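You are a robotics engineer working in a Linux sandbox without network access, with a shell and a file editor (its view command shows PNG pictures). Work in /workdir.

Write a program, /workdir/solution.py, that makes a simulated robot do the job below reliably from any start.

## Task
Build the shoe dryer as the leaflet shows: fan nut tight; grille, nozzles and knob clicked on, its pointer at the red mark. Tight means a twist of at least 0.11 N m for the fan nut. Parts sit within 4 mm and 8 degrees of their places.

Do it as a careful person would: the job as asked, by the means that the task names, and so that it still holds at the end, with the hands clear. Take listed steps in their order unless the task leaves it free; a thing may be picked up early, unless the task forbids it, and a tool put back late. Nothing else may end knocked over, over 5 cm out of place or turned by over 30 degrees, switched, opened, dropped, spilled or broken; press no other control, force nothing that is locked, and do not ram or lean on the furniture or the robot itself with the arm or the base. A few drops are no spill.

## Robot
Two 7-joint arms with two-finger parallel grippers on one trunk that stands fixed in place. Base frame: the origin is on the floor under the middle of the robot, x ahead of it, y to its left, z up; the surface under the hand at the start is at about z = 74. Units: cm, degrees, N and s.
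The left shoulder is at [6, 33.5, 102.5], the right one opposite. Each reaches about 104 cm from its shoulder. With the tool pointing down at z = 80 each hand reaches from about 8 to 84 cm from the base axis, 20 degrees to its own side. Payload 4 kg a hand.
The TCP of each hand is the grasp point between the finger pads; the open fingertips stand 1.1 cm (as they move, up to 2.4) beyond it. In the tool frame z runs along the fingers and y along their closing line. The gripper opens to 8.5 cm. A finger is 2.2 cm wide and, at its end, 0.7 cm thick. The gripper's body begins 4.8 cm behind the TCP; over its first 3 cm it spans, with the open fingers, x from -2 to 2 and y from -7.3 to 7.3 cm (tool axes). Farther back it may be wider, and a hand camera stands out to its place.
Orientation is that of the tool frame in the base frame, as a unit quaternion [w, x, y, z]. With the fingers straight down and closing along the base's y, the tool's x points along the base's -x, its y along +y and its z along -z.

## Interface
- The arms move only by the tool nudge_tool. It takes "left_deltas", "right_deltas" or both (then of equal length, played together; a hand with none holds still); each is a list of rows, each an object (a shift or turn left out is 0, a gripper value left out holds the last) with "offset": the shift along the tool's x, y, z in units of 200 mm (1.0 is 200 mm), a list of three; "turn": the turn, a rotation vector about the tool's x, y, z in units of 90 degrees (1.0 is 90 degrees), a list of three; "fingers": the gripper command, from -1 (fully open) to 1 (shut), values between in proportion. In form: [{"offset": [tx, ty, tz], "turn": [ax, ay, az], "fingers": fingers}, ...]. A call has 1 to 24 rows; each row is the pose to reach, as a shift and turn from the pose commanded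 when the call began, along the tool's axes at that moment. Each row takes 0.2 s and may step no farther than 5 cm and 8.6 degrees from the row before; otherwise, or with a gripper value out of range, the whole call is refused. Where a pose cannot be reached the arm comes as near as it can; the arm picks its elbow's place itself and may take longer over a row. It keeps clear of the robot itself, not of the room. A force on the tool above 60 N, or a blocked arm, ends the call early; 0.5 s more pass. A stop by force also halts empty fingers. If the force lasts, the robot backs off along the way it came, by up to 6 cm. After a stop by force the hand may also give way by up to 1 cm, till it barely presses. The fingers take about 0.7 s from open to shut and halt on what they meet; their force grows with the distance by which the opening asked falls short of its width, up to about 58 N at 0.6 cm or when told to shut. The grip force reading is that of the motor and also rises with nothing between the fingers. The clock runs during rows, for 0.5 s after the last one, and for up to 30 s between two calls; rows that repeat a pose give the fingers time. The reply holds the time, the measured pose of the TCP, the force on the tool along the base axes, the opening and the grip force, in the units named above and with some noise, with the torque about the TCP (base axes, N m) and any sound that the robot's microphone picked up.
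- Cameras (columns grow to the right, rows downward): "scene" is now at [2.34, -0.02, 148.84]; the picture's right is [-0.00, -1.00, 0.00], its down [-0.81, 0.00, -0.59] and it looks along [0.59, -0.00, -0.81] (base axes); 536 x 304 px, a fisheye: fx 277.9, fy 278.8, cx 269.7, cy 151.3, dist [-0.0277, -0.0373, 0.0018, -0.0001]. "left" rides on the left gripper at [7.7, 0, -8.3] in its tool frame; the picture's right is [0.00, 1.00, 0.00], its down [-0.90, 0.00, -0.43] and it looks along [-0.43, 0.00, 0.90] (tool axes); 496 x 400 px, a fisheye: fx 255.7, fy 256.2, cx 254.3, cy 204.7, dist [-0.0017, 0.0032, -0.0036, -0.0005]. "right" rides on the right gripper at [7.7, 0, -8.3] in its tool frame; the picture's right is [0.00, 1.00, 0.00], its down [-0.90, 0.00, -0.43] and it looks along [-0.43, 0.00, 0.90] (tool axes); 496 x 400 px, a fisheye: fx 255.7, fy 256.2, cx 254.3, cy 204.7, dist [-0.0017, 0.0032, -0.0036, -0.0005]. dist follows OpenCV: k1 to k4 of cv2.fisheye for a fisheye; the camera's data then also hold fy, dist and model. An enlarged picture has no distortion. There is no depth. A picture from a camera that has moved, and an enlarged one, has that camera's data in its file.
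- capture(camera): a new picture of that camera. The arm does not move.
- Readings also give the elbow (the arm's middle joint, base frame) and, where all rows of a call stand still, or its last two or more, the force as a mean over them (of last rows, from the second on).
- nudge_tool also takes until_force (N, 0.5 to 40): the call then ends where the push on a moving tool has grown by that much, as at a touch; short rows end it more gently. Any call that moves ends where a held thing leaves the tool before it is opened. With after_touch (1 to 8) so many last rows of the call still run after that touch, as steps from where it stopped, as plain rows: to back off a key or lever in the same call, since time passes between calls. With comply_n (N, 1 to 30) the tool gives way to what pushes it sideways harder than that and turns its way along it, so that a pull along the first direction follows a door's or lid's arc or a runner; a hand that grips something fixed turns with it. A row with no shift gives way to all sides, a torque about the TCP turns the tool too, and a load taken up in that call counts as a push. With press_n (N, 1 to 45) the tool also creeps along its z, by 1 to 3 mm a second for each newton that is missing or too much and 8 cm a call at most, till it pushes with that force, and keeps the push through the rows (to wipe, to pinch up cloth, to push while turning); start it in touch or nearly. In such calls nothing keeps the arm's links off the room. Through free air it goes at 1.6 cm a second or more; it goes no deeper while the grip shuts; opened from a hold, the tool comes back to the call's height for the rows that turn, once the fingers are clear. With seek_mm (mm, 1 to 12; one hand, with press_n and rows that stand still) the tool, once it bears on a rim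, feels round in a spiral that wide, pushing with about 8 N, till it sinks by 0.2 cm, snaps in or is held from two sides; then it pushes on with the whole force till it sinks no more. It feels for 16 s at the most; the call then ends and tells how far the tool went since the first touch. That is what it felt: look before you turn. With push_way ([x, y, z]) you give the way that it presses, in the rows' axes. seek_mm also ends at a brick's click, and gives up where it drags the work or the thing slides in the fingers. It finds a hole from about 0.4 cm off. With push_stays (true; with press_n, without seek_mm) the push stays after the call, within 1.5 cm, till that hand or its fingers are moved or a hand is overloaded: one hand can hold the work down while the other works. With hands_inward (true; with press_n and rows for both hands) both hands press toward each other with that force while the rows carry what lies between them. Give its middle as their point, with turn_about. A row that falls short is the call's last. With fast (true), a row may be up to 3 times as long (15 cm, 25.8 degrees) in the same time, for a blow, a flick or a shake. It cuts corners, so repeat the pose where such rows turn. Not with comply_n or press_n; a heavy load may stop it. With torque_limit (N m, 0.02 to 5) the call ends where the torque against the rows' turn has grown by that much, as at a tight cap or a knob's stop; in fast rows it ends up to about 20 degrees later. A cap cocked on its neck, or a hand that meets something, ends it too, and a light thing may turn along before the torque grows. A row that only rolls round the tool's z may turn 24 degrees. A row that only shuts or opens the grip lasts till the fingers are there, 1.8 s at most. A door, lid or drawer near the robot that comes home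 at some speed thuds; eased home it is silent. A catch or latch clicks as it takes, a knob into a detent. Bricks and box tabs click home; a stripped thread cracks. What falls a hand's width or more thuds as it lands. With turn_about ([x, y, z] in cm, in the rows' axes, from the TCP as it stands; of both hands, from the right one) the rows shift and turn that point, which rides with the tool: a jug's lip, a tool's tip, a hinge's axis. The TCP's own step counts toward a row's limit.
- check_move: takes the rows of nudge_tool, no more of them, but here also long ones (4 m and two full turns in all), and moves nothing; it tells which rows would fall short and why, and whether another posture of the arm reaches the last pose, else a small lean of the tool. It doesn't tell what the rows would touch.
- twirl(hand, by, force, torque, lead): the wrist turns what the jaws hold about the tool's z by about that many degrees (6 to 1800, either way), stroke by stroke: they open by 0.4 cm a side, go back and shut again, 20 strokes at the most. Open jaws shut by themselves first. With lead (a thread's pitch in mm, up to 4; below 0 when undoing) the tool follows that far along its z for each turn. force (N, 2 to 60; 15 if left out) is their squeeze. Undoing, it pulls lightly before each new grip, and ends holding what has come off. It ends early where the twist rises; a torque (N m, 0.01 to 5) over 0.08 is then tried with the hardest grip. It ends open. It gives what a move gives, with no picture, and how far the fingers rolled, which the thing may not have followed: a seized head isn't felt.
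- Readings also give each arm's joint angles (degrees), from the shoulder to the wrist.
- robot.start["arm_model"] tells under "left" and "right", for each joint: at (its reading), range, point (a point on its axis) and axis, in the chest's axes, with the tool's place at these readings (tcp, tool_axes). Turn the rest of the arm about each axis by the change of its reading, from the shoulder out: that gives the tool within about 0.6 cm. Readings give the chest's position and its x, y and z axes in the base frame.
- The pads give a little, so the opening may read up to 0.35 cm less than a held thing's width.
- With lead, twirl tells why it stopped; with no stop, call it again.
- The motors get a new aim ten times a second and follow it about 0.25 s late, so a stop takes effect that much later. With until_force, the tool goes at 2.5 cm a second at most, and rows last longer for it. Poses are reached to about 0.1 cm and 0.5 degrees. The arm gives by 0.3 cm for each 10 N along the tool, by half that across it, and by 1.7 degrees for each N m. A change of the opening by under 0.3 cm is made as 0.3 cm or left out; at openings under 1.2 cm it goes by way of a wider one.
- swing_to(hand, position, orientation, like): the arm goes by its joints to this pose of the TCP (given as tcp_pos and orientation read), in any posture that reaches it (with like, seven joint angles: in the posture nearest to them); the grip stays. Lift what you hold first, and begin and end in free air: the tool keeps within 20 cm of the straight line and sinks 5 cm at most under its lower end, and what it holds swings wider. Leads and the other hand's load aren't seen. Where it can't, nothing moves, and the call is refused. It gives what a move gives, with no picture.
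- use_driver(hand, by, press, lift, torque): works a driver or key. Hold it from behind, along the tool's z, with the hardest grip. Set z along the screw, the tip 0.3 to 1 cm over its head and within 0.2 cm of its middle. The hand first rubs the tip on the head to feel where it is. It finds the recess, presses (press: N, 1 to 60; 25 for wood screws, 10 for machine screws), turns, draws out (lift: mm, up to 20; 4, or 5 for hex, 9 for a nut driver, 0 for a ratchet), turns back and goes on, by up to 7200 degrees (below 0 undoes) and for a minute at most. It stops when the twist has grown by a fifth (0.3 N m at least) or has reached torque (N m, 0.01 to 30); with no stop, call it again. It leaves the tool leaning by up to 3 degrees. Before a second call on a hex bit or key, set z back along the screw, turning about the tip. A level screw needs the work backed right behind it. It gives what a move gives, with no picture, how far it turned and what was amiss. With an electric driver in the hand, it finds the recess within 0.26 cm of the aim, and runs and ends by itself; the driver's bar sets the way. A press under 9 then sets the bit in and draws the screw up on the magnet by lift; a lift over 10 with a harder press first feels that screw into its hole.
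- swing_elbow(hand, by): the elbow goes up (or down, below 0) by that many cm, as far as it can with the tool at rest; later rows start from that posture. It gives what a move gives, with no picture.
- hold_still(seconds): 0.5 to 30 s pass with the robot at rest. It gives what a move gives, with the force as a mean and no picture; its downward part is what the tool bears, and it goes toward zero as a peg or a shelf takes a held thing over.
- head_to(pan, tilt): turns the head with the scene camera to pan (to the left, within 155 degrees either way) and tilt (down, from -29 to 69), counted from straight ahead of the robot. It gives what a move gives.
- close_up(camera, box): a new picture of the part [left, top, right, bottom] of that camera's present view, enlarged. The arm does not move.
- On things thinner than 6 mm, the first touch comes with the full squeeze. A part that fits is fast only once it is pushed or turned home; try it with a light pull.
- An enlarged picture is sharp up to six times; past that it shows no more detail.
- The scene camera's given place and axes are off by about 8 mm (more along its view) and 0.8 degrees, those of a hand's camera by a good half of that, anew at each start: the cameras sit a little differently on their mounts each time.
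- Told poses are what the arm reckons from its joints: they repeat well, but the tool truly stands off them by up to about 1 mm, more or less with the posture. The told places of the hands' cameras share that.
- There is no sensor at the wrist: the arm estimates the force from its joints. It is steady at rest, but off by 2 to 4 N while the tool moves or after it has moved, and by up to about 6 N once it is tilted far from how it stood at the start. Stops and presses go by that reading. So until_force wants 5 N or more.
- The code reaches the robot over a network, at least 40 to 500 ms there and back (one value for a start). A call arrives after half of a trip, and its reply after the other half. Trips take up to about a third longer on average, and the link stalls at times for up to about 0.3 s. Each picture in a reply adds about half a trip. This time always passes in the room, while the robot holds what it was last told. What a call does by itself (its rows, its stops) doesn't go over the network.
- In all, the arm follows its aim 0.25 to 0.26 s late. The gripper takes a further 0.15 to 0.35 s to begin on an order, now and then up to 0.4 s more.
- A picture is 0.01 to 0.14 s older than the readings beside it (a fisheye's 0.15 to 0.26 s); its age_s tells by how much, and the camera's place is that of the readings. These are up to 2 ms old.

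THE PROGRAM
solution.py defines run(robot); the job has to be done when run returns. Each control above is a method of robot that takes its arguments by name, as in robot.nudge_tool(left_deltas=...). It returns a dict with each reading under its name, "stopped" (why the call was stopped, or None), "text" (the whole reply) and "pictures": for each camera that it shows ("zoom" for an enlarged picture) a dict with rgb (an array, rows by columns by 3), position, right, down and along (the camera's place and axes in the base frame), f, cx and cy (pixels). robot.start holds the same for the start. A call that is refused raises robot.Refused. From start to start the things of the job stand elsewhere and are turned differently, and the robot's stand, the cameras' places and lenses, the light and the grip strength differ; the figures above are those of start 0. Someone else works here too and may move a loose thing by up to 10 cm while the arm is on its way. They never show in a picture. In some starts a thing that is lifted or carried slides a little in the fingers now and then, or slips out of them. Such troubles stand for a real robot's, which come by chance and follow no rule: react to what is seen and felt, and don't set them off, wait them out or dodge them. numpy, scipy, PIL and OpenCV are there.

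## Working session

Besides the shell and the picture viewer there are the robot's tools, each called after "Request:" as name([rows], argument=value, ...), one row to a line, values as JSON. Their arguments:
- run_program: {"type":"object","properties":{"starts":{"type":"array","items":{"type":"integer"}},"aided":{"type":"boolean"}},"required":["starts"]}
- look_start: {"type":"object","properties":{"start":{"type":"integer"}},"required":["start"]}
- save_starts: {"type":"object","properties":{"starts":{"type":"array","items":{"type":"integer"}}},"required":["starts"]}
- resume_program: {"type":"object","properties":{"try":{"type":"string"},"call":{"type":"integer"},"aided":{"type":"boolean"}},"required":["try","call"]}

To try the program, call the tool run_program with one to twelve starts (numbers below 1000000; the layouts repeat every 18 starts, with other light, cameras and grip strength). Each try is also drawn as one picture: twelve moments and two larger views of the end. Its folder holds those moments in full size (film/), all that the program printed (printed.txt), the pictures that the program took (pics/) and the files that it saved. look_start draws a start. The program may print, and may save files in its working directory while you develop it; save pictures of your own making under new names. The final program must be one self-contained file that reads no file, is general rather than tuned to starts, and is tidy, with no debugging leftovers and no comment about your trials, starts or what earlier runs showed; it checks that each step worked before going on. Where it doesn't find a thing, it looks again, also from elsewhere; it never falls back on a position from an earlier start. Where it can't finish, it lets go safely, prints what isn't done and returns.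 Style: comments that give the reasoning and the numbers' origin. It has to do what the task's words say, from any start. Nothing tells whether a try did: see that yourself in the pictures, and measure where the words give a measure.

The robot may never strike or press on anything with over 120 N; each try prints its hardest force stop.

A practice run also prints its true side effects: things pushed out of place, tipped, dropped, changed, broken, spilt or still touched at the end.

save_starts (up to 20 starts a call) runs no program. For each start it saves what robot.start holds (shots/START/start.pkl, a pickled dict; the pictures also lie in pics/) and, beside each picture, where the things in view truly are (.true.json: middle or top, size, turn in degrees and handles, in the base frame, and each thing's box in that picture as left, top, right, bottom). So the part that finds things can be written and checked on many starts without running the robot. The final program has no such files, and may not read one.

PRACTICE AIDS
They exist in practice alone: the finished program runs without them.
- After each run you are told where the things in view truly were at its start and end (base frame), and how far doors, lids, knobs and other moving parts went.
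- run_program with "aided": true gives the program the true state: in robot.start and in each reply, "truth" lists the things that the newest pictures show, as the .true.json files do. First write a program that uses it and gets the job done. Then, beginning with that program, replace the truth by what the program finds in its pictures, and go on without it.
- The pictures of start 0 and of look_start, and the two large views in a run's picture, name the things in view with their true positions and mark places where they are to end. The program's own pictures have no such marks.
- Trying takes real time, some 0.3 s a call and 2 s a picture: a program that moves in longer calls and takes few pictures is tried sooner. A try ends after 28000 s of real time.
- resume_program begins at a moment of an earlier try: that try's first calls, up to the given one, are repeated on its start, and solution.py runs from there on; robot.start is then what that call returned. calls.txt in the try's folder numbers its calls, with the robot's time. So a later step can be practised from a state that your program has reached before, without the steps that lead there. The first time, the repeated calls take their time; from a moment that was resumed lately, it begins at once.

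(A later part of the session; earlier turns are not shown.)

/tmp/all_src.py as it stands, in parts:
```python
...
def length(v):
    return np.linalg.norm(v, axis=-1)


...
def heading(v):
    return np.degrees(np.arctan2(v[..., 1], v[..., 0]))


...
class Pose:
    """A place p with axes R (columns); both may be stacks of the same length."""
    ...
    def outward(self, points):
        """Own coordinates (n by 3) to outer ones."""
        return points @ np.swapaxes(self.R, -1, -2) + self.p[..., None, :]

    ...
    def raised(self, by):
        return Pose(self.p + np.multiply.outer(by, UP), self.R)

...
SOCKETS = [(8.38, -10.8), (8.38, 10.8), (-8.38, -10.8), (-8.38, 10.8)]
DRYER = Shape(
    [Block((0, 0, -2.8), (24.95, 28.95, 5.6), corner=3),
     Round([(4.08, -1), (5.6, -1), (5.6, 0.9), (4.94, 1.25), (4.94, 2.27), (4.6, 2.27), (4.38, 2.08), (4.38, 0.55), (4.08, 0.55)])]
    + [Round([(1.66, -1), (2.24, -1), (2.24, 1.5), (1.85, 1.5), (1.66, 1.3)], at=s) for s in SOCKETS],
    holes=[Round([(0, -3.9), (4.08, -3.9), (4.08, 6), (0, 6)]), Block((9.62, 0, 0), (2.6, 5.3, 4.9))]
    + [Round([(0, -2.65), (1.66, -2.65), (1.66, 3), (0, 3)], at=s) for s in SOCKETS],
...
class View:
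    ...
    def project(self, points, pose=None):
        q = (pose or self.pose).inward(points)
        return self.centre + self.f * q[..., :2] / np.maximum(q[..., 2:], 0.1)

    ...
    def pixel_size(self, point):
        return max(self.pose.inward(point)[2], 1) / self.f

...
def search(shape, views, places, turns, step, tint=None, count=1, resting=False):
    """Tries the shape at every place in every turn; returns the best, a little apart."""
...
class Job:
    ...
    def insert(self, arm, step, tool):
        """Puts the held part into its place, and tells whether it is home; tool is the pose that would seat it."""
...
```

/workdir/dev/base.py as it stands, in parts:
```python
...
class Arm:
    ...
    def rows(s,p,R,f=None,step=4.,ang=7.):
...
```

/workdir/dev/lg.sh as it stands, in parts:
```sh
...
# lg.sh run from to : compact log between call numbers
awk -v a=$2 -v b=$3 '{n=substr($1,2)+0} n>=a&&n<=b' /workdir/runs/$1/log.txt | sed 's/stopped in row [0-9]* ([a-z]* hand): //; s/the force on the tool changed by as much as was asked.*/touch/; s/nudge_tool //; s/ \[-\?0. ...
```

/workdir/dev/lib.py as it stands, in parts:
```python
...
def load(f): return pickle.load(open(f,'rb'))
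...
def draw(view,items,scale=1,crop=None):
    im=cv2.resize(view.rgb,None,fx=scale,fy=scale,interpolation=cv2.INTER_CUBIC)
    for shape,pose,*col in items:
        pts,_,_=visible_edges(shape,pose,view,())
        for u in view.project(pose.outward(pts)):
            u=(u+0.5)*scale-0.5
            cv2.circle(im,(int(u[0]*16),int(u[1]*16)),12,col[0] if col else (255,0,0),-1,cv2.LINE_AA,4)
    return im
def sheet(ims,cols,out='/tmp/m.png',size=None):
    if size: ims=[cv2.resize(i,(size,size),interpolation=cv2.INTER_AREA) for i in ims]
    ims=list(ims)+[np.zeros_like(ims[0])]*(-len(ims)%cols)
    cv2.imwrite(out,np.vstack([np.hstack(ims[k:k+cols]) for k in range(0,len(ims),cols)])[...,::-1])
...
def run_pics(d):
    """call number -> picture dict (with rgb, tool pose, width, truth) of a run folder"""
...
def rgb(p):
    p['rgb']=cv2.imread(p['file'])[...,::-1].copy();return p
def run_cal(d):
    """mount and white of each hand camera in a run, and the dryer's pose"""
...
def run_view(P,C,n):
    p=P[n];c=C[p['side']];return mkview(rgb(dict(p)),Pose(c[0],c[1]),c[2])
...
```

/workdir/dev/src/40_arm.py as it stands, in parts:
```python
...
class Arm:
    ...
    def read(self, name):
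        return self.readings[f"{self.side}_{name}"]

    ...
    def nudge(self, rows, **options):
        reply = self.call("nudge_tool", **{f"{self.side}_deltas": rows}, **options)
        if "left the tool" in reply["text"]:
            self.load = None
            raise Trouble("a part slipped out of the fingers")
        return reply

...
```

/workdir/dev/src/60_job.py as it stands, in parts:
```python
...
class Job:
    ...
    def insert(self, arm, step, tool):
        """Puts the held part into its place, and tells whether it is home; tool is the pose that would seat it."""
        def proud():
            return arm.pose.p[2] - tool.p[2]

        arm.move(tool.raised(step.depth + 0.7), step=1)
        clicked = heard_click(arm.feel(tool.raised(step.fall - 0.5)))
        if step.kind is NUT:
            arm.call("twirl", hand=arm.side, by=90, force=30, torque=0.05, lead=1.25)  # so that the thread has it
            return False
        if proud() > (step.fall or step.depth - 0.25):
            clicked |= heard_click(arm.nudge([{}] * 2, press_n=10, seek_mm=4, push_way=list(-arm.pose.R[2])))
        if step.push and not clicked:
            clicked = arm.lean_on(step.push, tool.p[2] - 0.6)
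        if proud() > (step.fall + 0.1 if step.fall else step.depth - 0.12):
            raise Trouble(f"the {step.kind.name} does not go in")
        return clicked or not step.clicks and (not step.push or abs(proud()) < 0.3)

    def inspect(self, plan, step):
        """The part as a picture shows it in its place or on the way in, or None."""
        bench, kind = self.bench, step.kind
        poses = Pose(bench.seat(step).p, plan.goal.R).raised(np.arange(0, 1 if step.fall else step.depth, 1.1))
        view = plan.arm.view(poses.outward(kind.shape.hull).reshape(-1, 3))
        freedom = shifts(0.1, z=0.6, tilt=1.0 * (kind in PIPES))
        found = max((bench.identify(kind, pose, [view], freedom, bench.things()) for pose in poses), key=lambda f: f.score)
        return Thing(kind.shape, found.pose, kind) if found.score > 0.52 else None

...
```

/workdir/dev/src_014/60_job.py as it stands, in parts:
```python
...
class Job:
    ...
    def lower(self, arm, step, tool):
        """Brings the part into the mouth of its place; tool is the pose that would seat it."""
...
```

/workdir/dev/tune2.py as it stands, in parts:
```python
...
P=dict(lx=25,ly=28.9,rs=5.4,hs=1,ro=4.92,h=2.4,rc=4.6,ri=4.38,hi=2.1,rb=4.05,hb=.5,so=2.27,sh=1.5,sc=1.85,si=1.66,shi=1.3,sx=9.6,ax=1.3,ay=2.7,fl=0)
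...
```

View /workdir/start0/pics/000_scene.png

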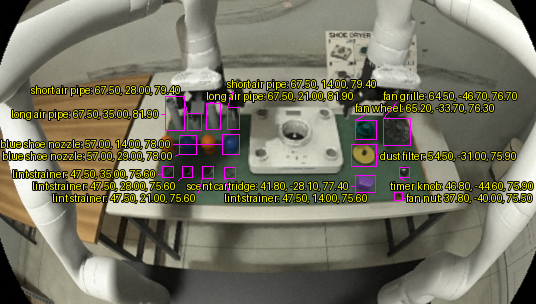

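```bash
cd /workdir; python3 - <<'E'
import re
p='dev/src/60_job.py';s=open(p).read()
s=s.replace("raised(np.arange(0, 1 if step.fall else step.depth, 1.1))","raised(np.arange(0, 1 if step.fall else step.depth + 0.3, 0.7))")
s=s.replace("(not step.push or abs(proud()) < 0.3)","(not step.push or -0.45 < proud() < 0.3)")
open(p,'w').write(s)
p='dev/src/40_arm.py';s=open(p).read()
s=s.replace('''if "left the tool" in reply["text"]:''','''if self.load and "left the tool" in reply["text"]:''')
open(p,'w').write(s)
E
for s in 0 1 3 5 9; do echo == $s; grep -E "== step|plan |fit aim|fit see_load|inserted|seek|press_n|TROUBLE" runs/017_start$s/log.txt | awk '/== step (6|7|8|9|10|11|12|13) /{p=1} /== step (14|15|16|17|[0-5]) /{p=0} p' | sed 's/stopped in row [0-9]* ([a-z]* hand): //; s/the force on the tool changed by as much as was asked.*/touch/; s/nudge_tool //' | cut -c1-170 | head -48; done
```

```text
== 0
[198 509s] == step 6 strainer
[198 509s]  plan right tilt 0 merit -0.3 from [47.6, 13.9, 74.9] ptilt 0 to [67.3, -17.7, 81.5]
[207 526s]   fit see_load strainer score 0.86 shown 1.00 n 237 moved [-0.01, 0.02, -0.06] [0.0, -0.1, 0.0] err[-0.16, -0.03, -0.02] truetilt 0
[207 526s]   fit aim dryer score 0.71 shown 0.20 n 111 moved [0.12, -0.08, 0.0] [0.0, 0.0, 0.2] [59.08, -7.02, 80.43]
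[209 530s]   inserted gap 3.14 xy [-0.0, 0.03] home True
[212 533s] == step 7 strainer
[212 533s]  plan left tilt 10 merit -1.1 from [47.6, 21.0, 74.9] ptilt 0 to [67.4, 3.8, 81.5]
[222 554s]   fit see_load strainer score 0.86 shown 1.00 n 217 moved [-0.02, 0.01, -0.03] [0.1, 0.2, -0.0] err[-0.01, -0.05, 0.1] truetilt 1
[222 554s]   fit aim dryer score 0.65 shown 0.20 n 114 moved [0.22, 0.02, 0.0] [0.0, 0.0, -0.0] [59.3, -7.0, 80.43]
[224 558s]   inserted gap 3.37 xy [0.07, -0.04] home True
[227 562s] == step 8 strainer
[227 562s]  plan left tilt 10 merit -1.2 from [47.6, 27.9, 74.9] ptilt 0 to [50.9, -17.8, 81.5]
[237 581s]   fit see_load strainer score 0.87 shown 1.00 n 207 moved [0.0, 0.01, 0.01] [0.1, 0.1, 0.0] err[-0.04, -0.05, 0.08] truetilt 1
[237 581s]   fit aim dryer score 0.54 shown 0.18 n 98 moved [-0.18, -0.19, 0.0] [0.0, 0.0, -0.1] [59.12, -7.19, 80.43]
[240 593s]     {'press_n': 10, 'seek_mm': 4} z 84.5 F [-1.3, -0.6, -0.9] it sank and bears again, or is held from two sides; the commanded pose is now th
[240 593s]   inserted gap 3.38 xy [-0.39, 0.37] home True
[248 603s] TROUBLE Trouble the strainer is not home ['advance', 'install']
[321 756s] == step 8 strainer
[321 756s] TROUBLE Trouble a strainer may be stuck in its place ['advance']
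[342 816s] == step 8 strainer
[342 816s]  plan left tilt 10 merit -1.2 from [47.6, 35.0, 74.9] ptilt 0 to [50.7, -17.8, 81.5]
[353 846s]   fit see_load strainer score 0.87 shown 1.00 n 210 moved [0.03, 0.0, -0.04] [-0.3, -0.3, 0.0] err[0.04, -0.0, 0.04] truetilt 0
[353 846s]   fit aim dryer score 0.58 shown 0.17 n 97 moved [0.03, -0.15, 0.0] [0.0, 0.0, -0.0] [59.14, -7.16, 80.43]
[356 862s]     {'press_n': 10, 'seek_mm': 4} z 84.5 F [-1.0, -1.4, -0.5] it sank and bears again, or is held from two sides; the commanded pose is now th
[356 862s]   inserted gap 3.35 xy [-0.23, 0.29] home True
[364 873s] TROUBLE Trouble the strainer is not home ['advance', 'install']
[449 1066s] == step 8 strainer
[449 1066s] TROUBLE Trouble no strainer is to be seen ['advance']
[541 1328s] == step 8 strainer
[541 1328s] TROUBLE Trouble no strainer is to be seen ['advance']
[628 1553s] == step 8 strainer
[628 1553s] TROUBLE Trouble no strainer is to be seen ['advance']
[709 1740s] == step 8 strainer
[709 1740s] TROUBLE Trouble no strainer is to be seen ['advance']
[776 1907s] == step 8 strainer
[776 1907s] TROUBLE Trouble no strainer is to be seen ['advance']
== 1
[182 573s] == step 6 strainer
[182 573s]  plan right tilt 0 merit -0.1 from [37.5, 19.2, 74.9] ptilt 0 to [57.4, -12.7, 81.5]
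[191 594s]   fit see_load strainer score 0.88 shown 1.00 n 238 moved [-0.17, -0.0, -0.13] [-0.1, 0.4, -0.0] err[-0.13, -0.03, -0.03] truetilt 0
[191 594s]   fit aim dryer score 0.62 shown 0.20 n 112 moved [0.15, 0.05, 0.0] [0.0, 0.0, 0.2] [49.11, -1.9, 80.42]
[193 600s]   inserted gap 3.07 xy [-0.03, 0.01] home True
[196 604s] == step 7 strainer
[196 604s]  plan right tilt 10 merit -0.6 from [37.7, 26.2, 74.9] ptilt 0 to [57.4, 8.9, 81.5]
[204 623s] TROUBLE Trouble the fingers did not get the strainer ['advance', 'install', 'pick']
[226 666s] == step 7 strainer
[226 666s]  plan right tilt 10 merit -0.5 from [33.2, 29.9, 74.9] ptilt 0 to [57.5, 9.0, 81.5]
[235 692s]   fit see_load strainer score 0.82 shown 1.00 n 213 moved [-0.07, -0.05, -0.04] [0.1, -0.1, -0.0] err[-0.07, -0.02, -0.03] truetilt 1
[235 692s]   fit aim dryer score 0.60 shown 0.24 n 132 moved [0.05, 0.01, 0.0] [0.0, 0.0, -0.2] [49.13, -1.81, 80.42]
[237 698s]   inserted gap 3.23 xy [-0.01, 0.01] home True
[240 702s] == step 8 strainer
[240 702s]  plan left tilt 0 merit -0.6 from [37.5, 33.1, 74.9] ptilt 0 to [40.7, -12.6, 81.5]
[251 728s]   fit see_load strainer score 0.82 shown 1.00 n 218 moved [-0.03, 0.1, 0.06] [0.2, 0.1, -0.0] err[0.07, 0.17, -0.04] truetilt 0
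[251 728s]   fit aim dryer score 0.64 shown 0.20 n 113 moved [-0.03, -0.02, 0.0] [0.0, 0.0, -0.1] [49.1, -1.83, 80.42]
[253 734s]   inserted gap 3.25 xy [-0.03, -0.01] home True
[256 738s] == step 9 strainer
[256 738s]  plan left tilt 0 merit -0.7 from [34.7, 41.5, 74.9] ptilt 0 to [40.8, 9.0, 81.5]
[265 759s]   fit see_load strainer score 0.81 shown 1.00 n 213 moved [-0.05, 0.1, -0.04] [-0.0, -0.1, -0.0] err[-0.06, 0.14, -0.02] truetilt 1
[265 759s]   fit aim dryer score 0.65 shown 0.19 n 110 moved [-0.19, 0.02, 0.0] [0.0, 0.0, 0.1] [48.92, -1.81, 80.42]
[267 765s]   inserted gap 3.16 xy [0.01, -0.04] home True
[270 769s] == step 10 long pipe
[270 769s]  plan left tilt 10 merit 1.0 from [57.5, 40.2, 74.9] ptilt 0 to [57.3, -12.6, 79.4]
[280 791s]   fit see_load long pipe score 0.60 shown 0.91 n 154 moved [0.04, 0.02, 0.1] [-0.0, -0.0, 0.0] err[0.01, 0.17, 0.1] truetilt 1
[280 791s]   fit aim dryer score 0.55 shown 0.33 n 188 moved [0.22, 0.01, 0.0] [0.0, 0.0, 0.1] [49.14, -1.8, 80.42]
[287 804s]   inserted gap 0.03 xy [0.03, 0.0] home True
[290 808s] == step 11 long pipe
[290 808s]  plan left tilt 0 merit 3.0 from [57.5, 26.2, 74.9] ptilt 0 to [57.5, 9.0, 79.4]
[299 827s]   fit see_load long pipe score 0.65 shown 0.91 n 165 moved [-0.05, 0.1, -0.03] [0.1, 0.2, -0.0] err[-0.03, 0.18, -0.02] truetilt 0
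[299 827s]   fit aim dryer score 0.53 shown 0.29 n 169 moved [-0.11, 0.11, 0.0] [0.0, 0.0, -0.0] [49.03, -1.69, 80.42]
[306 840s]   inserted gap 0.03 xy [0.11, -0.03] home True
[309 844s] == step 12 short pipe
[309 844s]  plan left tilt 0 merit 3.0 from [57.5, 33.2, 74.9] ptilt 0 to [40.6, -12.5, 79.4]
[319 866s]   fit see_load short pipe score 0.65 shown 0.91 n 199 moved [-0.01, 0.1, 0.0] [0.3, 0.2, -0.0] err[-0.0, 0.18, -0.02] truetilt 1
[319 866s]   fit aim dryer score 0.58 shown 0.20 n 113 moved [0.03, -0.12, 0.0] [0.0, 0.0, -0.1] [49.06, -1.81, 80.42]
[326 879s]   inserted gap -0.01 xy [-0.06, 0.02] home True
[329 884s] == step 13 short pipe
[329 884s]  plan left tilt 0 merit 2.7 from [57.4, 19.2, 74.9] ptilt 0 to [40.7, 9.0, 79.4]
[338 904s]   fit see_load short pipe score 0.59 shown 0.91 n 198 moved [-0.07, 0.09, -0.01] [0.1, 0.1, 0.0] err[-0.08, 0.19, 0.03] truetilt 0
[338 904s]   fit aim dryer score 0.69 shown 0.16 n 99 moved [-0.01, 0.02, 0.0] [0.0, 0.0, 0.1] [49.05, -1.79, 80.42]
[344 915s]   inserted gap 0.04 xy [0.01, 0.05] home True
== 3
[233 582s] == step 6 strainer
[233 582s]  plan right tilt 19 merit -1.6 from [47.5, 29.0, 74.9] ptilt 0 to [67.2, -2.9, 81.5]
[243 605s]   fit see_load strainer score 0.88 shown 1.00 n 264 moved [-0.01, 0.04, -0.04] [0.2, -0.7, -0.0] err[-0.12, 0.04, -0.02] truetilt 0
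[243 605s]   fit aim dryer score 0.59 shown 0.16 n 91 moved [0.12, 0.12, 0.0] [0.0, 0.0, 0.3] [59.02, 8.08, 80.42]
[245 609s]   inserted gap 3.29 xy [-0.01, 0.03] home True
[248 612s] == step 7 strainer
[248 612s]  plan left tilt 0 merit -0.3 from [47.6, 50.0, 74.9] ptilt 0 to [67.4, 18.9, 81.5]
[258 633s]   fit see_load strainer score 0.88 shown 1.00 n 224 moved [-0.1, 0.07, -0.1] [0.1, 0.3, -0.0] err[-0.16, -0.07, -0.1] truetilt 0
[258 633s]   fit aim dryer score 0.57 shown 0.20 n 113 moved [0.08, -0.07, 0.0] [0.0, 0.0, -0.0] [59.1, 8.01, 80.42]
[260 637s]   inserted gap 3.09 xy [-0.0, 0.04] home True
[263 640s] == step 8 strainer
[263 640s]  plan left tilt 0 merit -0.2 from [47.5, 43.0, 74.9] ptilt 0 to [50.7, -2.8, 81.5]
[273 659s]   fit see_load strainer score 0.83 shown 1.00 n 163 moved [-0.08, 0.08, -0.15] [-0.0, -0.0, -0.0] err[-0.18, 0.01, -0.09] truetilt 0
[273 659s]   fit aim dryer score 0.55 shown 0.20 n 113 moved [-0.18, -0.04, 0.0] [0.0, 0.0, -0.2] [58.92, 7.97, 80.42]
[275 663s]   inserted gap 3.51 xy [-0.07, 0.04] home True
[278 666s] == step 9 strainer
[278 666s]  plan left tilt 0 merit -0.3 from [47.4, 36.1, 74.9] ptilt 0 to [50.6, 18.8, 81.5]
[286 680s] TROUBLE Trouble a part slipped out of the fingers ['advance', 'install', 'carry', 'travel', 'go', 'follow', 'nudge']
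[306 708s] == step 9 strainer
[306 708s]  plan left tilt 0 merit -0.3 from [47.8, 36.1, 74.9] ptilt 0 to [50.6, 18.8, 81.5]
[316 731s]   fit see_load strainer score 0.84 shown 1.00 n 227 moved [-0.07, 0.05, -0.07] [0.1, 0.5, -0.0] err[-0.11, -0.02, -0.08] truetilt 0
[316 731s]   fit aim dryer score 0.63 shown 0.17 n 99 moved [-0.11, -0.05, 0.0] [0.0, 0.0, -0.1] [58.88, 7.98, 80.42]
[318 735s]   inserted gap 3.13 xy [0.01, 0.03] home True
[321 739s] == step 10 long pipe
[321 739s]  plan left tilt 19 merit 0.8 from [67.5, 49.9, 74.9] ptilt 0 to [67.2, -2.8, 79.4]
[331 758s]   fit see_load long pipe score 0.63 shown 0.89 n 138 moved [-0.04, 0.07, -0.09] [0.1, 0.1, -0.0] err[-0.17, -0.11, -0.11] truetilt 0
[331 758s]   fit aim dryer score 0.73 shown 0.19 n 109 moved [0.2, 0.03, 0.0] [0.0, 0.0, 0.1] [59.08, 8.01, 80.42]
[338 767s]   inserted gap -0.12 xy [0.16, -0.02] home True
[341 771s] == step 11 long pipe
[341 771s]  plan left tilt 10 merit 2.1 from [67.4, 35.9, 74.9] ptilt 0 to [67.5, 18.8, 79.4]
[350 786s]   fit see_load long pipe score 0.67 shown 0.91 n 156 moved [-0.03, 0.03, -0.14] [-0.0, -0.1, -0.0] err[-0.09, -0.04, -0.11] truetilt 0
[350 786s]   fit aim dryer score 0.50 shown 0.26 n 152 moved [0.1, 0.01, 0.0] [0.0, 0.0, -0.1] [59.18, 8.02, 80.42]
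[357 796s]   inserted gap -0.09 xy [0.11, -0.01] home True
[360 800s] == step 12 short pipe
[360 800s]  plan left tilt 0 merit 3.0 from [67.5, 42.9, 74.9] ptilt 0 to [50.8, -2.8, 79.4]
[370 818s]   fit see_load short pipe score 0.69 shown 0.92 n 184 moved [-0.06, 0.07, -0.11] [0.2, 0.2, -0.0] err[-0.08, 0.07, -0.07] truetilt 1
[370 818s]   fit aim dryer score 0.51 shown 0.29 n 165 moved [-0.17, -0.09, 0.0] [0.0, 0.0, 0.1] [59.01, 7.93, 80.42]
[376 827s]   inserted gap -0.13 xy [0.03, -0.01] home True
[379 830s] == step 13 short pipe
[379 830s]  plan left tilt 0 merit 2.8 from [67.4, 28.9, 74.9] ptilt 0 to [50.6, 18.7, 79.4]
[388 847s]   fit see_load short pipe score 0.77 shown 0.93 n 203 moved [-0.07, 0.03, -0.11] [0.0, 0.0, -0.0] err[-0.19, -0.03, -0.06] truetilt 0
[388 847s]   fit aim dryer score 0.65 shown 0.15 n 92 moved [-0.0, 0.07, 0.0] [0.0, 0.0, 0.1] [59.01, 8.0, 80.42]
[394 856s]   inserted gap -0.12 xy [-0.05, 0.01] home True
== 5
[241 629s] == step 6 strainer
[241 629s]  plan right tilt 10 merit -1.1 from [37.8, 30.9, 75.0] ptilt 0 to [57.3, -7.8, 81.5]
[250 650s] TROUBLE Trouble a part slipped out of the fingers ['advance', 'install', 'carry', 'travel', 'go', 'follow', 'nudge']
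[272 688s] == step 6 strainer
[272 688s]  plan left tilt 0 merit -1.5 from [37.7, 44.9, 75.0] ptilt 0 to [57.4, -7.8, 81.5]
[283 716s]   fit see_load strainer score 0.90 shown 1.00 n 169 moved [-0.12, 0.07, -0.05] [0.6, 0.6, -0.0] err[-0.15, 0.02, -0.13] truetilt 0
[283 716s]   fit aim dryer score 0.57 shown 0.32 n 178 moved [0.2, -0.02, 0.0] [0.0, 0.0, -0.2] [49.26, 2.96, 80.46]
[285 721s]   inserted gap 3.46 xy [-0.06, 0.09] home True
[288 725s] == step 7 strainer
[288 725s]  plan left tilt 0 merit -0.6 from [37.7, 37.9, 75.0] ptilt 0 to [57.7, 13.7, 81.5]
[297 743s]   fit see_load strainer score 0.85 shown 1.00 n 231 moved [-0.1, 0.02, -0.15] [0.0, 0.1, -0.0] err[-0.12, -0.11, -0.11] truetilt 0
[297 743s]   fit aim dryer score 0.58 shown 0.20 n 112 moved [-0.15, 0.04, 0.0] [0.0, 0.0, -0.0] [49.11, 2.99, 80.46]
[299 747s]   inserted gap 3.06 xy [0.04, -0.02] home True
[302 751s] == step 8 strainer
[302 751s]  plan left tilt 0 merit -0.8 from [31.8, 45.9, 75.0] ptilt 0 to [40.7, -7.8, 81.5]
[312 771s]   fit see_load strainer score 0.92 shown 1.00 n 167 moved [-0.09, 0.07, -0.21] [0.5, 0.5, -0.0] err[-0.11, 0.02, -0.07] truetilt 1
[312 771s]   fit aim dryer score 0.60 shown 0.20 n 113 moved [-0.07, -0.07, 0.0] [0.0, 0.0, -0.0] [49.03, 2.92, 80.46]
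[314 776s]   inserted gap 3.05 xy [-0.03, 0.04] home True
[317 779s] == step 9 strainer
[317 779s]  plan right tilt 0 merit -1.5 from [41.9, 21.9, 75.0] ptilt 0 to [40.7, 13.8, 81.5]
[327 801s]   fit see_load strainer score 0.85 shown 1.00 n 207 moved [-0.08, -0.12, -0.1] [0.4, -0.2, -0.0] err[-0.09, -0.14, -0.03] truetilt 0
[327 801s]   fit aim dryer score 0.52 shown 0.21 n 115 moved [-0.06, 0.16, 0.0] [0.0, 0.0, 0.3] [48.98, 3.08, 80.46]
[329 806s]   inserted gap 3.48 xy [-0.0, -0.09] home True
[332 809s] == step 10 long pipe
[332 809s]  plan left tilt 10 merit 1.7 from [60.2, 46.5, 75.0] ptilt 0 to [57.4, -7.7, 79.5]
[343 833s]   fit see_load long pipe score 0.70 shown 0.93 n 157 moved [0.03, -0.05, -0.15] [-0.2, -0.2, -0.0] err[-0.07, -0.09, -0.03] truetilt 0
[343 833s]   fit aim dryer score 0.58 shown 0.33 n 192 moved [0.16, -0.16, 0.0] [0.0, 0.0, -0.2] [49.14, 2.92, 80.46]
[349 842s]   inserted gap -0.19 xy [0.07, -0.04] home True
[352 846s] == step 11 long pipe
[352 846s]  plan left tilt 0 merit 3.0 from [57.5, 30.9, 75.0] ptilt 0 to [57.6, 13.7, 79.5]
[361 862s]   fit see_load long pipe score 0.69 shown 0.94 n 169 moved [0.03, -0.01, -0.15] [-0.0, -0.1, 0.0] err[-0.07, -0.12, -0.05] truetilt 1
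[361 862s]   fit aim dryer score 0.42 shown 0.30 n 173 moved [-0.11, 0.07, 0.0] [0.0, 0.0, -0.0] [49.03, 2.99, 80.46]
[366 871s]   inserted gap -0.18 xy [0.02, -0.01] home True
[369 874s] == step 12 short pipe
[369 874s]  plan left tilt 0 merit 3.0 from [57.5, 37.9, 75.0] ptilt 0 to [40.6, -7.8, 79.5]
[379 894s]   fit see_load short pipe score 0.67 shown 0.93 n 187 moved [-0.05, 0.02, -0.15] [-0.0, -0.0, 0.0] err[-0.15, 0.01, -0.08] truetilt 0
[379 894s]   fit aim dryer score 0.53 shown 0.29 n 166 moved [-0.01, -0.11, 0.0] [0.0, 0.0, 0.1] [49.02, 2.88, 80.46]
[384 902s]   inserted gap -0.18 xy [-0.0, 0.01] home True
[387 906s] == step 13 short pipe
[387 906s]  plan left tilt 0 merit 2.8 from [57.4, 23.9, 75.0] ptilt 0 to [40.7, 13.7, 79.5]
[396 923s]   fit see_load short pipe score 0.66 shown 0.93 n 196 moved [-0.04, 0.03, -0.12] [0.2, 0.3, -0.0] err[-0.1, 0.01, -0.09] truetilt 0
[396 923s]   fit aim dryer score 0.72 shown 0.16 n 97 moved [0.09, 0.05, 0.0] [0.0, 0.0, -0.0] [49.11, 2.92, 80.46]
[401 931s]   inserted gap -0.16 xy [-0.03, -0.05] home True
== 9
[182 502s] == step 6 strainer
[182 502s]  plan right tilt 0 merit -0.0 from [42.9, 15.9, 74.9] ptilt 0 to [62.4, -22.8, 81.5]
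[192 522s]   fit see_load strainer score 0.83 shown 1.00 n 215 moved [-0.1, 0.01, -0.09] [-0.0, 0.1, 0.0] err[-0.11, 0.0, -0.09] truetilt 0
[192 522s]   fit aim dryer score 0.59 shown 0.20 n 113 moved [0.14, -0.02, 0.0] [0.0, 0.0, 0.1] [54.13, -12.01, 80.41]
[194 526s]   inserted gap 3.11 xy [-0.02, -0.04] home True
[197 529s] == step 7 strainer
[197 529s]  plan right tilt 10 merit -0.6 from [42.9, 22.9, 74.9] ptilt 0 to [62.5, -1.2, 81.5]
[206 547s]   fit see_load strainer score 0.78 shown 1.00 n 201 moved [-0.01, 0.02, -0.1] [0.1, -0.1, -0.0] err[-0.01, -0.12, -0.06] truetilt 0
[206 547s]   fit aim dryer score 0.56 shown 0.20 n 110 moved [-0.01, 0.01, 0.0] [0.0, 0.0, -0.2] [54.12, -12.0, 80.41]
[208 552s]   inserted gap 3.24 xy [0.05, 0.04] home True
[211 555s] == step 8 strainer
[211 555s]  plan right tilt 0 merit -0.0 from [42.4, 9.0, 74.9] ptilt 0 to [45.7, -22.8, 81.5]
[220 572s]   fit see_load strainer score 0.85 shown 1.00 n 213 moved [-0.07, 0.03, -0.11] [0.1, -0.2, -0.0] err[-0.15, -0.06, -0.11] truetilt 0
[220 572s]   fit aim dryer score 0.59 shown 0.18 n 104 moved [-0.15, 0.03, 0.0] [0.0, 0.0, -0.0] [53.97, -11.97, 80.41]
[222 576s]   inserted gap 3.07 xy [-0.05, -0.02] home True
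[225 580s] == step 9 strainer
[225 580s]  plan left tilt 0 merit -0.4 from [44.3, 31.4, 74.9] ptilt 0 to [45.6, -1.2, 81.5]
[235 599s]   fit see_load strainer score 0.84 shown 1.00 n 203 moved [-0.08, 0.12, -0.09] [-0.1, -0.1, 0.0] err[-0.06, 0.0, -0.09] truetilt 0
[235 599s]   fit aim dryer score 0.60 shown 0.19 n 110 moved [0.06, -0.01, 0.0] [0.0, 0.0, 0.1] [54.03, -11.97, 80.41]
[237 604s]   inserted gap 3.58 xy [-0.04, 0.03] home True
[240 607s] == step 10 long pipe
[240 607s]  plan right tilt 19 merit 0.3 from [62.6, 16.0, 74.9] ptilt 0 to [62.4, -22.8, 79.4]
[250 630s]   fit see_load long pipe score 0.73 shown 0.90 n 141 moved [0.09, 0.05, -0.16] [0.0, -0.1, -0.0] err[0.03, -0.01, -0.12] truetilt 0
[250 630s]   fit aim dryer score 0.59 shown 0.18 n 106 moved [0.12, -0.08, 0.0] [0.0, 0.0, 0.1] [54.16, -12.05, 80.41]
[257 640s]   inserted gap -0.19 xy [0.08, 0.02] home True
[260 643s] == step 11 long pipe
[260 643s]  plan left tilt 10 merit 1.6 from [63.3, 32.6, 74.9] ptilt 0 to [62.5, -1.2, 79.4]
[270 663s]   fit see_load long pipe score 0.69 shown 0.94 n 160 moved [0.1, -0.01, -0.17] [-0.3, -0.6, -0.0] err[0.07, -0.05, -0.09] truetilt 1
[270 663s]   fit aim dryer score 0.56 shown 0.21 n 124 moved [0.16, 0.06, 0.0] [0.0, 0.0, 0.0] [54.32, -11.98, 80.41]
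[276 672s]   inserted gap -0.13 xy [0.02, -0.0] home True
[279 675s] == step 12 short pipe
[279 675s]  plan left tilt 10 merit 1.5 from [62.6, 23.0, 74.9] ptilt 0 to [46.0, -22.8, 79.4]
[289 694s]   fit see_load short pipe score 0.65 shown 0.91 n 213 moved [-0.02, 0.05, -0.16] [-0.1, -0.1, 0.0] err[-0.0, 0.02, -0.1] truetilt 1
[289 694s]   fit aim dryer score 0.56 shown 0.18 n 102 moved [-0.21, -0.19, 0.0] [0.0, 0.0, -0.0] [54.11, -12.17, 80.41]
[295 704s]   inserted gap -0.14 xy [0.07, -0.08] home True
[298 707s] == step 13 short pipe
[298 707s]  plan left tilt 0 merit 2.8 from [62.6, 9.0, 74.9] ptilt 0 to [45.7, -1.4, 79.4]
[307 723s]   fit see_load short pipe score 0.62 shown 0.93 n 190 moved [0.03, 0.02, -0.13] [-0.5, -0.5, -0.0] err[-0.06, 0.06, -0.18] truetilt 1
[307 723s]   fit aim dryer score 0.62 shown 0.19 n 115 moved [0.05, 0.2, 0.0] [0.0, 0.0, 0.1] [54.16, -11.98, 80.41]
[312 731s]   inserted gap -0.18 xy [0.0, -0.08] home True
```

```bash
cd /workdir; cat > /tmp/a1.py <<'E'
import sys;sys.path.insert(0,'/workdir/dev')
from lib import *
d='/workdir/runs/017_start0';P=run_pics(d);C=run_cal(d);B=Pose(*C['dryer']);print(B.p,heading(B.R[:,0]))
ims=[]
for n,s in ((207,0),(222,1),(237,2),(353,2)):
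    v=run_view(P,C,n);print(n,[ (t['centre'],t['yaw']) for t in P[n]['truth'] if 'dryer' in t['name'].lower() or 'body' in t['name']][:3], v.rgb.shape, v.pixel_size(B.p))
    c=v.project(B.outward(np.array([[*SOCKETS[s],0.7]])))[0];h=int(3.6/v.pixel_size(B.outward(np.array([[*SOCKETS[s],0.7]]))[0]))
    sc=400/(2*h)
    for im in (cv2.resize(v.rgb,None,fx=sc,fy=sc,interpolation=cv2.INTER_CUBIC),draw(v,[(DRYER,B)],sc)):
        im=cv2.copyMakeBorder(im,200,200,200,200,cv2.BORDER_CONSTANT);x,y=(c*sc).astype(int)
        ims.append(im[y:y+400,x:x+400])
sheet(ims,4)
E
python3 /tmp/a1.py; python3 -c "
import json,glob
t=json.load(open(glob.glob('/workdir/shots/0/pics/*scene.true.json')[0]))
print(t if len(str(t))<3000 else [x for x in (t['things'] if isinstance(t,dict) else t)][:3])"
```

```text
[58.97977004 -7.04762541 80.43295437] 0.058483525230579606
207 [] (496, 496, 3) 0.05056881261352688
222 [] (496, 496, 3) 0.05114632500046855
237 [] (496, 496, 3) 0.053274367699794115
353 [] (496, 496, 3) 0.05304719434939232
{'time_s': 0.0, 'things': [{'name': 'fan wheel', 'centre': [65.2, -33.7, 76.3], 'size': [7.6, 7.6, 2.8], 'yaw': -180.0, 'tilt': 0, 'foot_top_z': [74.9, 77.7], 'box': [355, 120, 376, 139]}, {'name': 'dust filter', 'centre': [54.5, -31.0, 75.9], 'size': [8.6, 8.6, 2.0], 'yaw': -90.0, 'tilt': 0, 'foot_top_z': [74.9, 76.9], 'box': [351, 144, 376, 166]}, {'name': 'scent cartridge', 'centre': [41.8, -28.1, 77.4], 'size': [5.0, 2.2, 5.0], 'yaw': 73.0, 'tilt': 0, 'foot_top_z': [74.9, 79.9], 'box': [355, 175, 375, 192]}, {'name': 'lint strainer', 'centre': [47.5, 14.0, 75.6], 'size': [3.2, 3.2, 1.5], 'yaw': -90.0, 'tilt': 0, 'foot_top_z': [74.9, 76.4], 'box': [224, 167, 235, 178]}, {'name': 'long air pipe', 'centre': [67.5, 35.0, 81.9], 'size': [4.0, 4.0, 14.0], 'yaw': -90.0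, 'tilt': 0, 'foot_top_z': [74.9, 88.9], 'box': [165, 96, 184, 130]}, {'name': 'lint strainer', 'centre': [47.5, 21.0, 75.6], 'size': [3.2, 3.2, 1.5], 'yaw': -90.0, 'tilt': 0, 'foot_top_z': [74.9, 76.4], 'box': [202, 166, 213, 178]}, {'name': 'long air pipe', 'centre': [67.5, 21.0, 81.9], 'size': [4.0, 4.0, 14.0], 'yaw': -90.0, 'tilt': 0, 'foot_top_z': [74.9, 88.9], 'box': [206, 103, 220, 129]}, {'name': 'lint strainer', 'centre': [47.5, 28.0, 75.6], 'size': [3.2, 3.2, 1.5], 'yaw': -90.0, 'tilt': 0, 'foot_top_z': [74.9, 76.4], 'box': [182, 166, 192, 177]}, {'name': 'short air pipe', 'centre': [67.5, 14.0, 79.4], 'size': [4.0, 4.0, 9.0], 'yaw': -90.0, 'tilt': 0, 'foot_top_z': [74.9, 83.9], 'box': [227, 107, 239, 129]}, {'name': 'lint strainer', 'centre': [47.5, 35.0, 75.6], 'size': [3.2, 3.2, 1.5], 'yaw': -90.0, 'tilt': 0, 'foot_top_z': [74.9, 76.4], 'box': [162, 166, 173, 177]}, {'name': 'short air pipe', 'centre': [67.5, 28.0, 79.4], 'size': [4.0, 4.0, 9.0], 'yaw': -90.0, 'tilt': 0, 'foot_top_z': [74.9, 83.9], 'box': [187, 113, 201, 130]}, {'name': 'fan nut', 'centre': [37.8, -40.0, 75.5], 'size': [2.3, 2.3, 1.3], 'yaw': -140.0, 'tilt': 0, 'foot_top_z': [74.9, 76.2], 'box': [394, 192, 402, 200]}, {'name': 'fan grille', 'centre': [64.5, -46.7, 76.7], 'size': [10.9, 10.9, 3.7], 'yaw': -111.0, 'tilt': 0, 'foot_top_z': [74.9, 78.6], 'box': [383, 118, 410, 145]}, {'name': 'timer knob', 'centre': [46.8, -44.6, 75.9], 'size': [3.0, 3.0, 2.0], 'yaw': 7.0, 'tilt': 0, 'foot_top_z': [74.9, 76.9], 'box': [399, 167, 409, 177]}, {'name': 'blue shoe nozzle', 'centre': [57.0, 14.0, 78.0], 'size': [5.1, 5.1, 6.2], 'yaw': -90.0, 'tilt': 0, 'foot_top_z': [74.9, 81.1], 'box': [222, 134, 239, 154]}, {'name': 'blue shoe nozzle', 'centre': [57.0, 29.0, 78.0], 'size': [5.1, 5.1, 6.2], 'yaw': -90.0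, 'tilt': 0, 'foot_top_z': [74.9, 81.1], 'box': [179, 135, 196, 154]}]}
```

View /tmp/m.png

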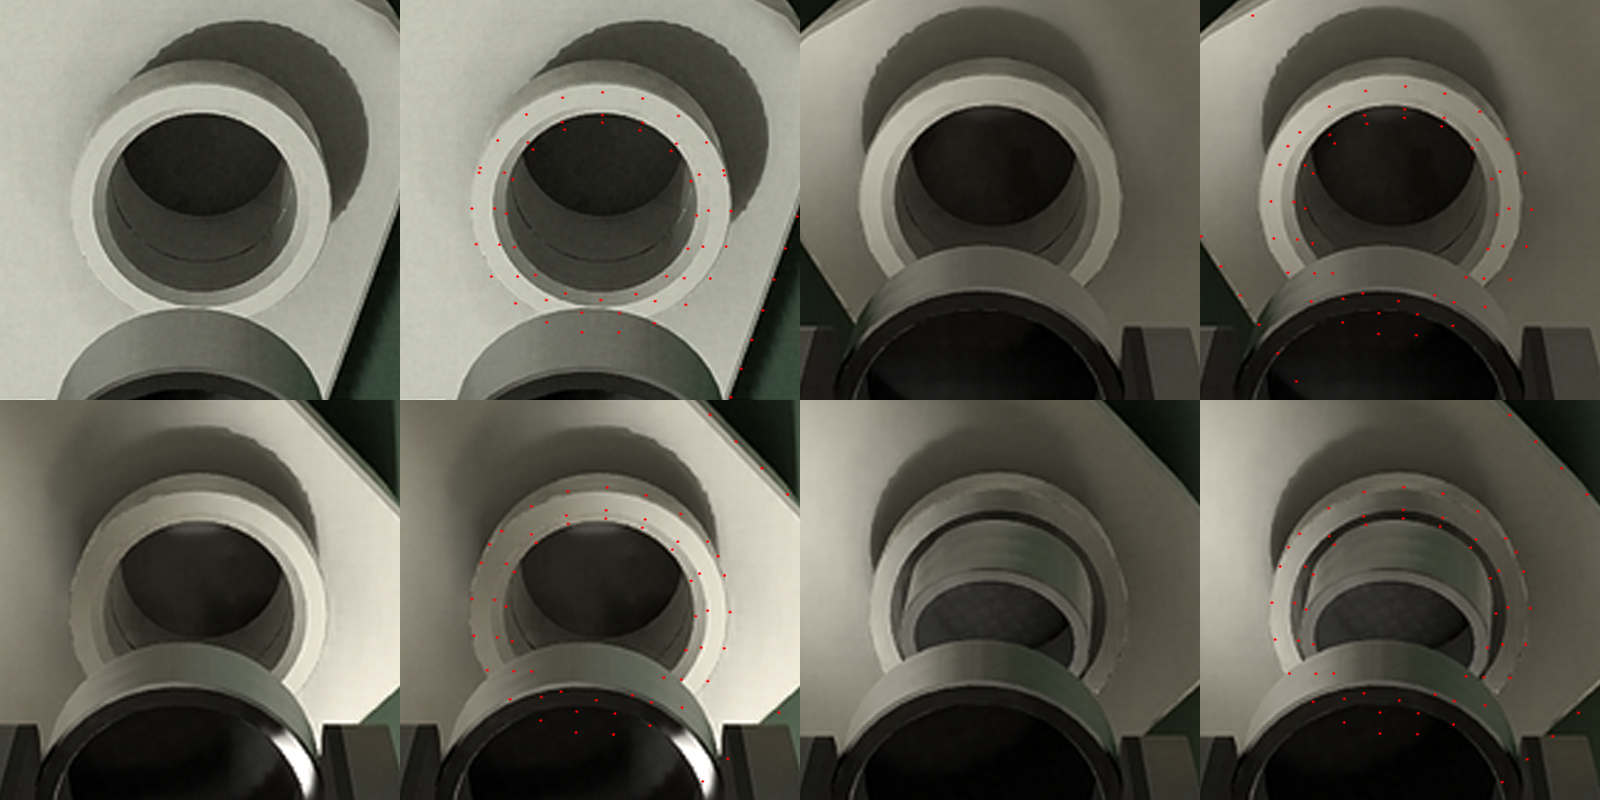

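```bash
cd /workdir; cat > /tmp/a2.py <<'E'
import sys,re;sys.path.insert(0,'/workdir/dev')
from lib import *
out=[]
for s in (0,1,3,5,9,11,12,13,15,17):
    d=f'/workdir/runs/017_start{s}';P=run_pics(d);C=run_cal(d);B=Pose(*C['dryer'])
    step=None;rows=[]
    for l in open(d+'/log.txt'):
        m=re.search(r'== step (\d+)',l)
        if m: step=int(m[1])
        if 'fit aim dryer' in l and 6<=step<14: rows.append((int(l[1:].split()[0]),step))
    # true middles of things in sockets
    S=B.outward(np.c_[SOCKETS,np.zeros(4)]);acc=[[] for _ in S]
    for n,p in P.items():
        for t in p['truth'] or ():
            for k in range(4):
                if length((t['centre']-S[k])[:2])<.5 and t['tilt']<1 and any(abs(t['centre'][2]-z)<.15 for z in(78.6,86.4,83.9)): acc[k].append((t['name'],tuple(t['centre'][:2])))
    T=[np.mean([c for _,c in set(a)],0) if a else None for a in acc]
    print(s,B.p.round(2),round(float(heading(B.R[:,0])),2),[None if t is None else t.round(2).tolist() for t in T])
    out.append((s,rows,T))
pickle.dump(out,open('/tmp/aims.pkl','wb'))
E
time python3 /tmp/a2.py
```

```text
0 [58.98 -7.05 80.43] 0.06 [[67.53, -17.77], [67.6, 3.8], [50.5, -17.7], None]
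1 [48.98 -1.92 80.42] 0.14 [[57.55, -12.7], [57.53, 8.9], [40.57, -12.73], [40.57, 8.9]]
3 [58.92  8.   80.42] 0.1 [[67.6, -2.7], [67.63, 18.87], [50.62, -2.8], [50.65, 18.85]]
5 [48.96  3.02 80.46] 0.29 [[57.65, -7.8], [57.63, 13.83], [40.65, -7.78], [40.64, 13.84]]
9 [ 54.01 -12.03  80.41] 0.11 [[62.6, -22.8], [62.55, -1.12], [45.63, -22.73], [45.52, -1.15]]
11 [58.93 -6.96 80.39] 0.12 [[67.63, -17.7], [67.67, 3.83], [50.67, -17.77], [50.65, 3.8]]
12 [48.93 -1.97 80.35] 0.06 [[57.57, -12.77], [57.55, 8.85], [40.55, -12.75], [40.57, 8.83]]
13 [48.97  3.1  80.33] 0.18 [[57.52, -7.78], [57.55, 13.85], [40.57, -7.72], [40.57, 13.83]]
15 [48.91 -2.01 80.41] 0.2 [[57.55, -12.75], [57.53, 8.8], [40.54, -12.76], [40.53, 8.8]]
17 [53.92  3.01 80.4 ] 0.14 [[62.58, -7.72], [62.55, 13.9], [45.63, -7.73], [45.62, 13.83]]
real	1m4.671s
user	1m45.448s
sys	0m0.463s
```

```bash
cd /workdir; cat > /tmp/a3.py <<'E'
import sys,re;sys.path.insert(0,'/workdir/dev')
from lib import *
R={}
for s,rows,T in load('/tmp/aims.pkl'):
    if T[3] is None: continue
    d=f'/workdir/runs/017_start{s}';P=run_pics(d);c=np.mean(T,0);last={}
    for n,p in P.items():
        for t in p['truth'] or ():
            if t['name'] in('fan wheel','fan nut','dust filter','fan grille','timer knob','scent cartridge'): last[t['name']]=t['centre']
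    for k,v in last.items(): R.setdefault(k,[]).append(np.r_[v[:2]-c,v[2]])
for k,v in R.items(): print(k,np.mean(v,0).round(3),np.std(v,0).round(3))
E
python3 /tmp/a3.py; cat dev/tune2.py | head -60
```

```text
fan wheel [ 1.10e-02 -4.00e-03  7.82e+01] [0.04  0.042 0.   ]
dust filter [ 5.5000e-02 -2.6000e-02  8.2044e+01] [0.037 0.036 0.05 ]
scent cartridge [9.70e+00 1.80e-02 8.04e+01] [0.043 0.096 0.   ]
fan nut [ 1.10e-02 -3.70e-02  8.03e+01] [0.04  0.021 0.   ]
fan grille [ 1.10e-02 -3.70e-02  8.36e+01] [0.04  0.021 0.   ]
timer knob [-9.789e+00 -3.700e-02  8.150e+01] [0.04  0.021 0.   ]
import sys;sys.path.insert(0,'/workdir/dev')
from lib import *
C=load('/workdir/dev/cal.pkl');V=[]
for s,side,ks in ((5,'left',(0,2,4)),(8,'left',(1,3)),(10,'right',(0,1,4)),(11,'right',(2,3)),(12,'left',(1,4))):
    d=load(f'/workdir/runs/013_start{s}/data.pkl');c=C[s,side]
    for k in ks:
        v=mkview(d[f'{side}_cal{k}'],Pose(*c[:2]));V.append([v,fit(DRYER,Pose(*c[2:]),[v],shifts(.15,z=.2,tilt=.3,yaw=.5)).pose])
def make(lx,ly,rs,hs,ro,h,rc,ri,hi,rb,hb,so,sh,sc,si,shi,sx,ax,ay,fl):
    return Shape([Block((0,0,-2.8),(lx,ly,5.6),corner=3),Round([(rb,-1),(rs,-1),(rs,hs),(ro,hs),(ro,h),(rc,h),(ri,hi),(ri,hb),(rb,hb)])]
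    +[Round([(si,-1),(so,-1),(so,sh),(sc,sh),(si,shi)],at=s) for s in SOCKETS],lines=oblong(sx,0,0,ax,ay))
P=dict(lx=25,ly=28.9,rs=5.4,hs=1,ro=4.92,h=2.4,rc=4.6,ri=4.38,hi=2.1,rb=4.05,hb=.5,so=2.27,sh=1.5,sc=1.85,si=1.66,shi=1.3,sx=9.6,ax=1.3,ay=2.7,fl=0)
def ev(P,upd=False):
    sh=make(**P);F=[fit(sh,p,[v],shifts(.05,z=.1,tilt=.2,yaw=.2)) for v,p in V]
    if upd:
        for x,f in zip(V,F): x[1]=f.pose
    return np.mean([f.score for f in F])
best=ev(P,1);print(best)
for step in (.1,.04):
    for k in list(P)[:-1]:
        for sg in(1,-1):
            while True:
                Q=dict(P);Q[k]+=sg*step;e=ev(Q)
                if e>best+7e-4: best,P=e,Q
                else: break
    best=ev(P,1);print(round(best,3),{k:round(v,2) for k,v in P.items()},flush=True)
```

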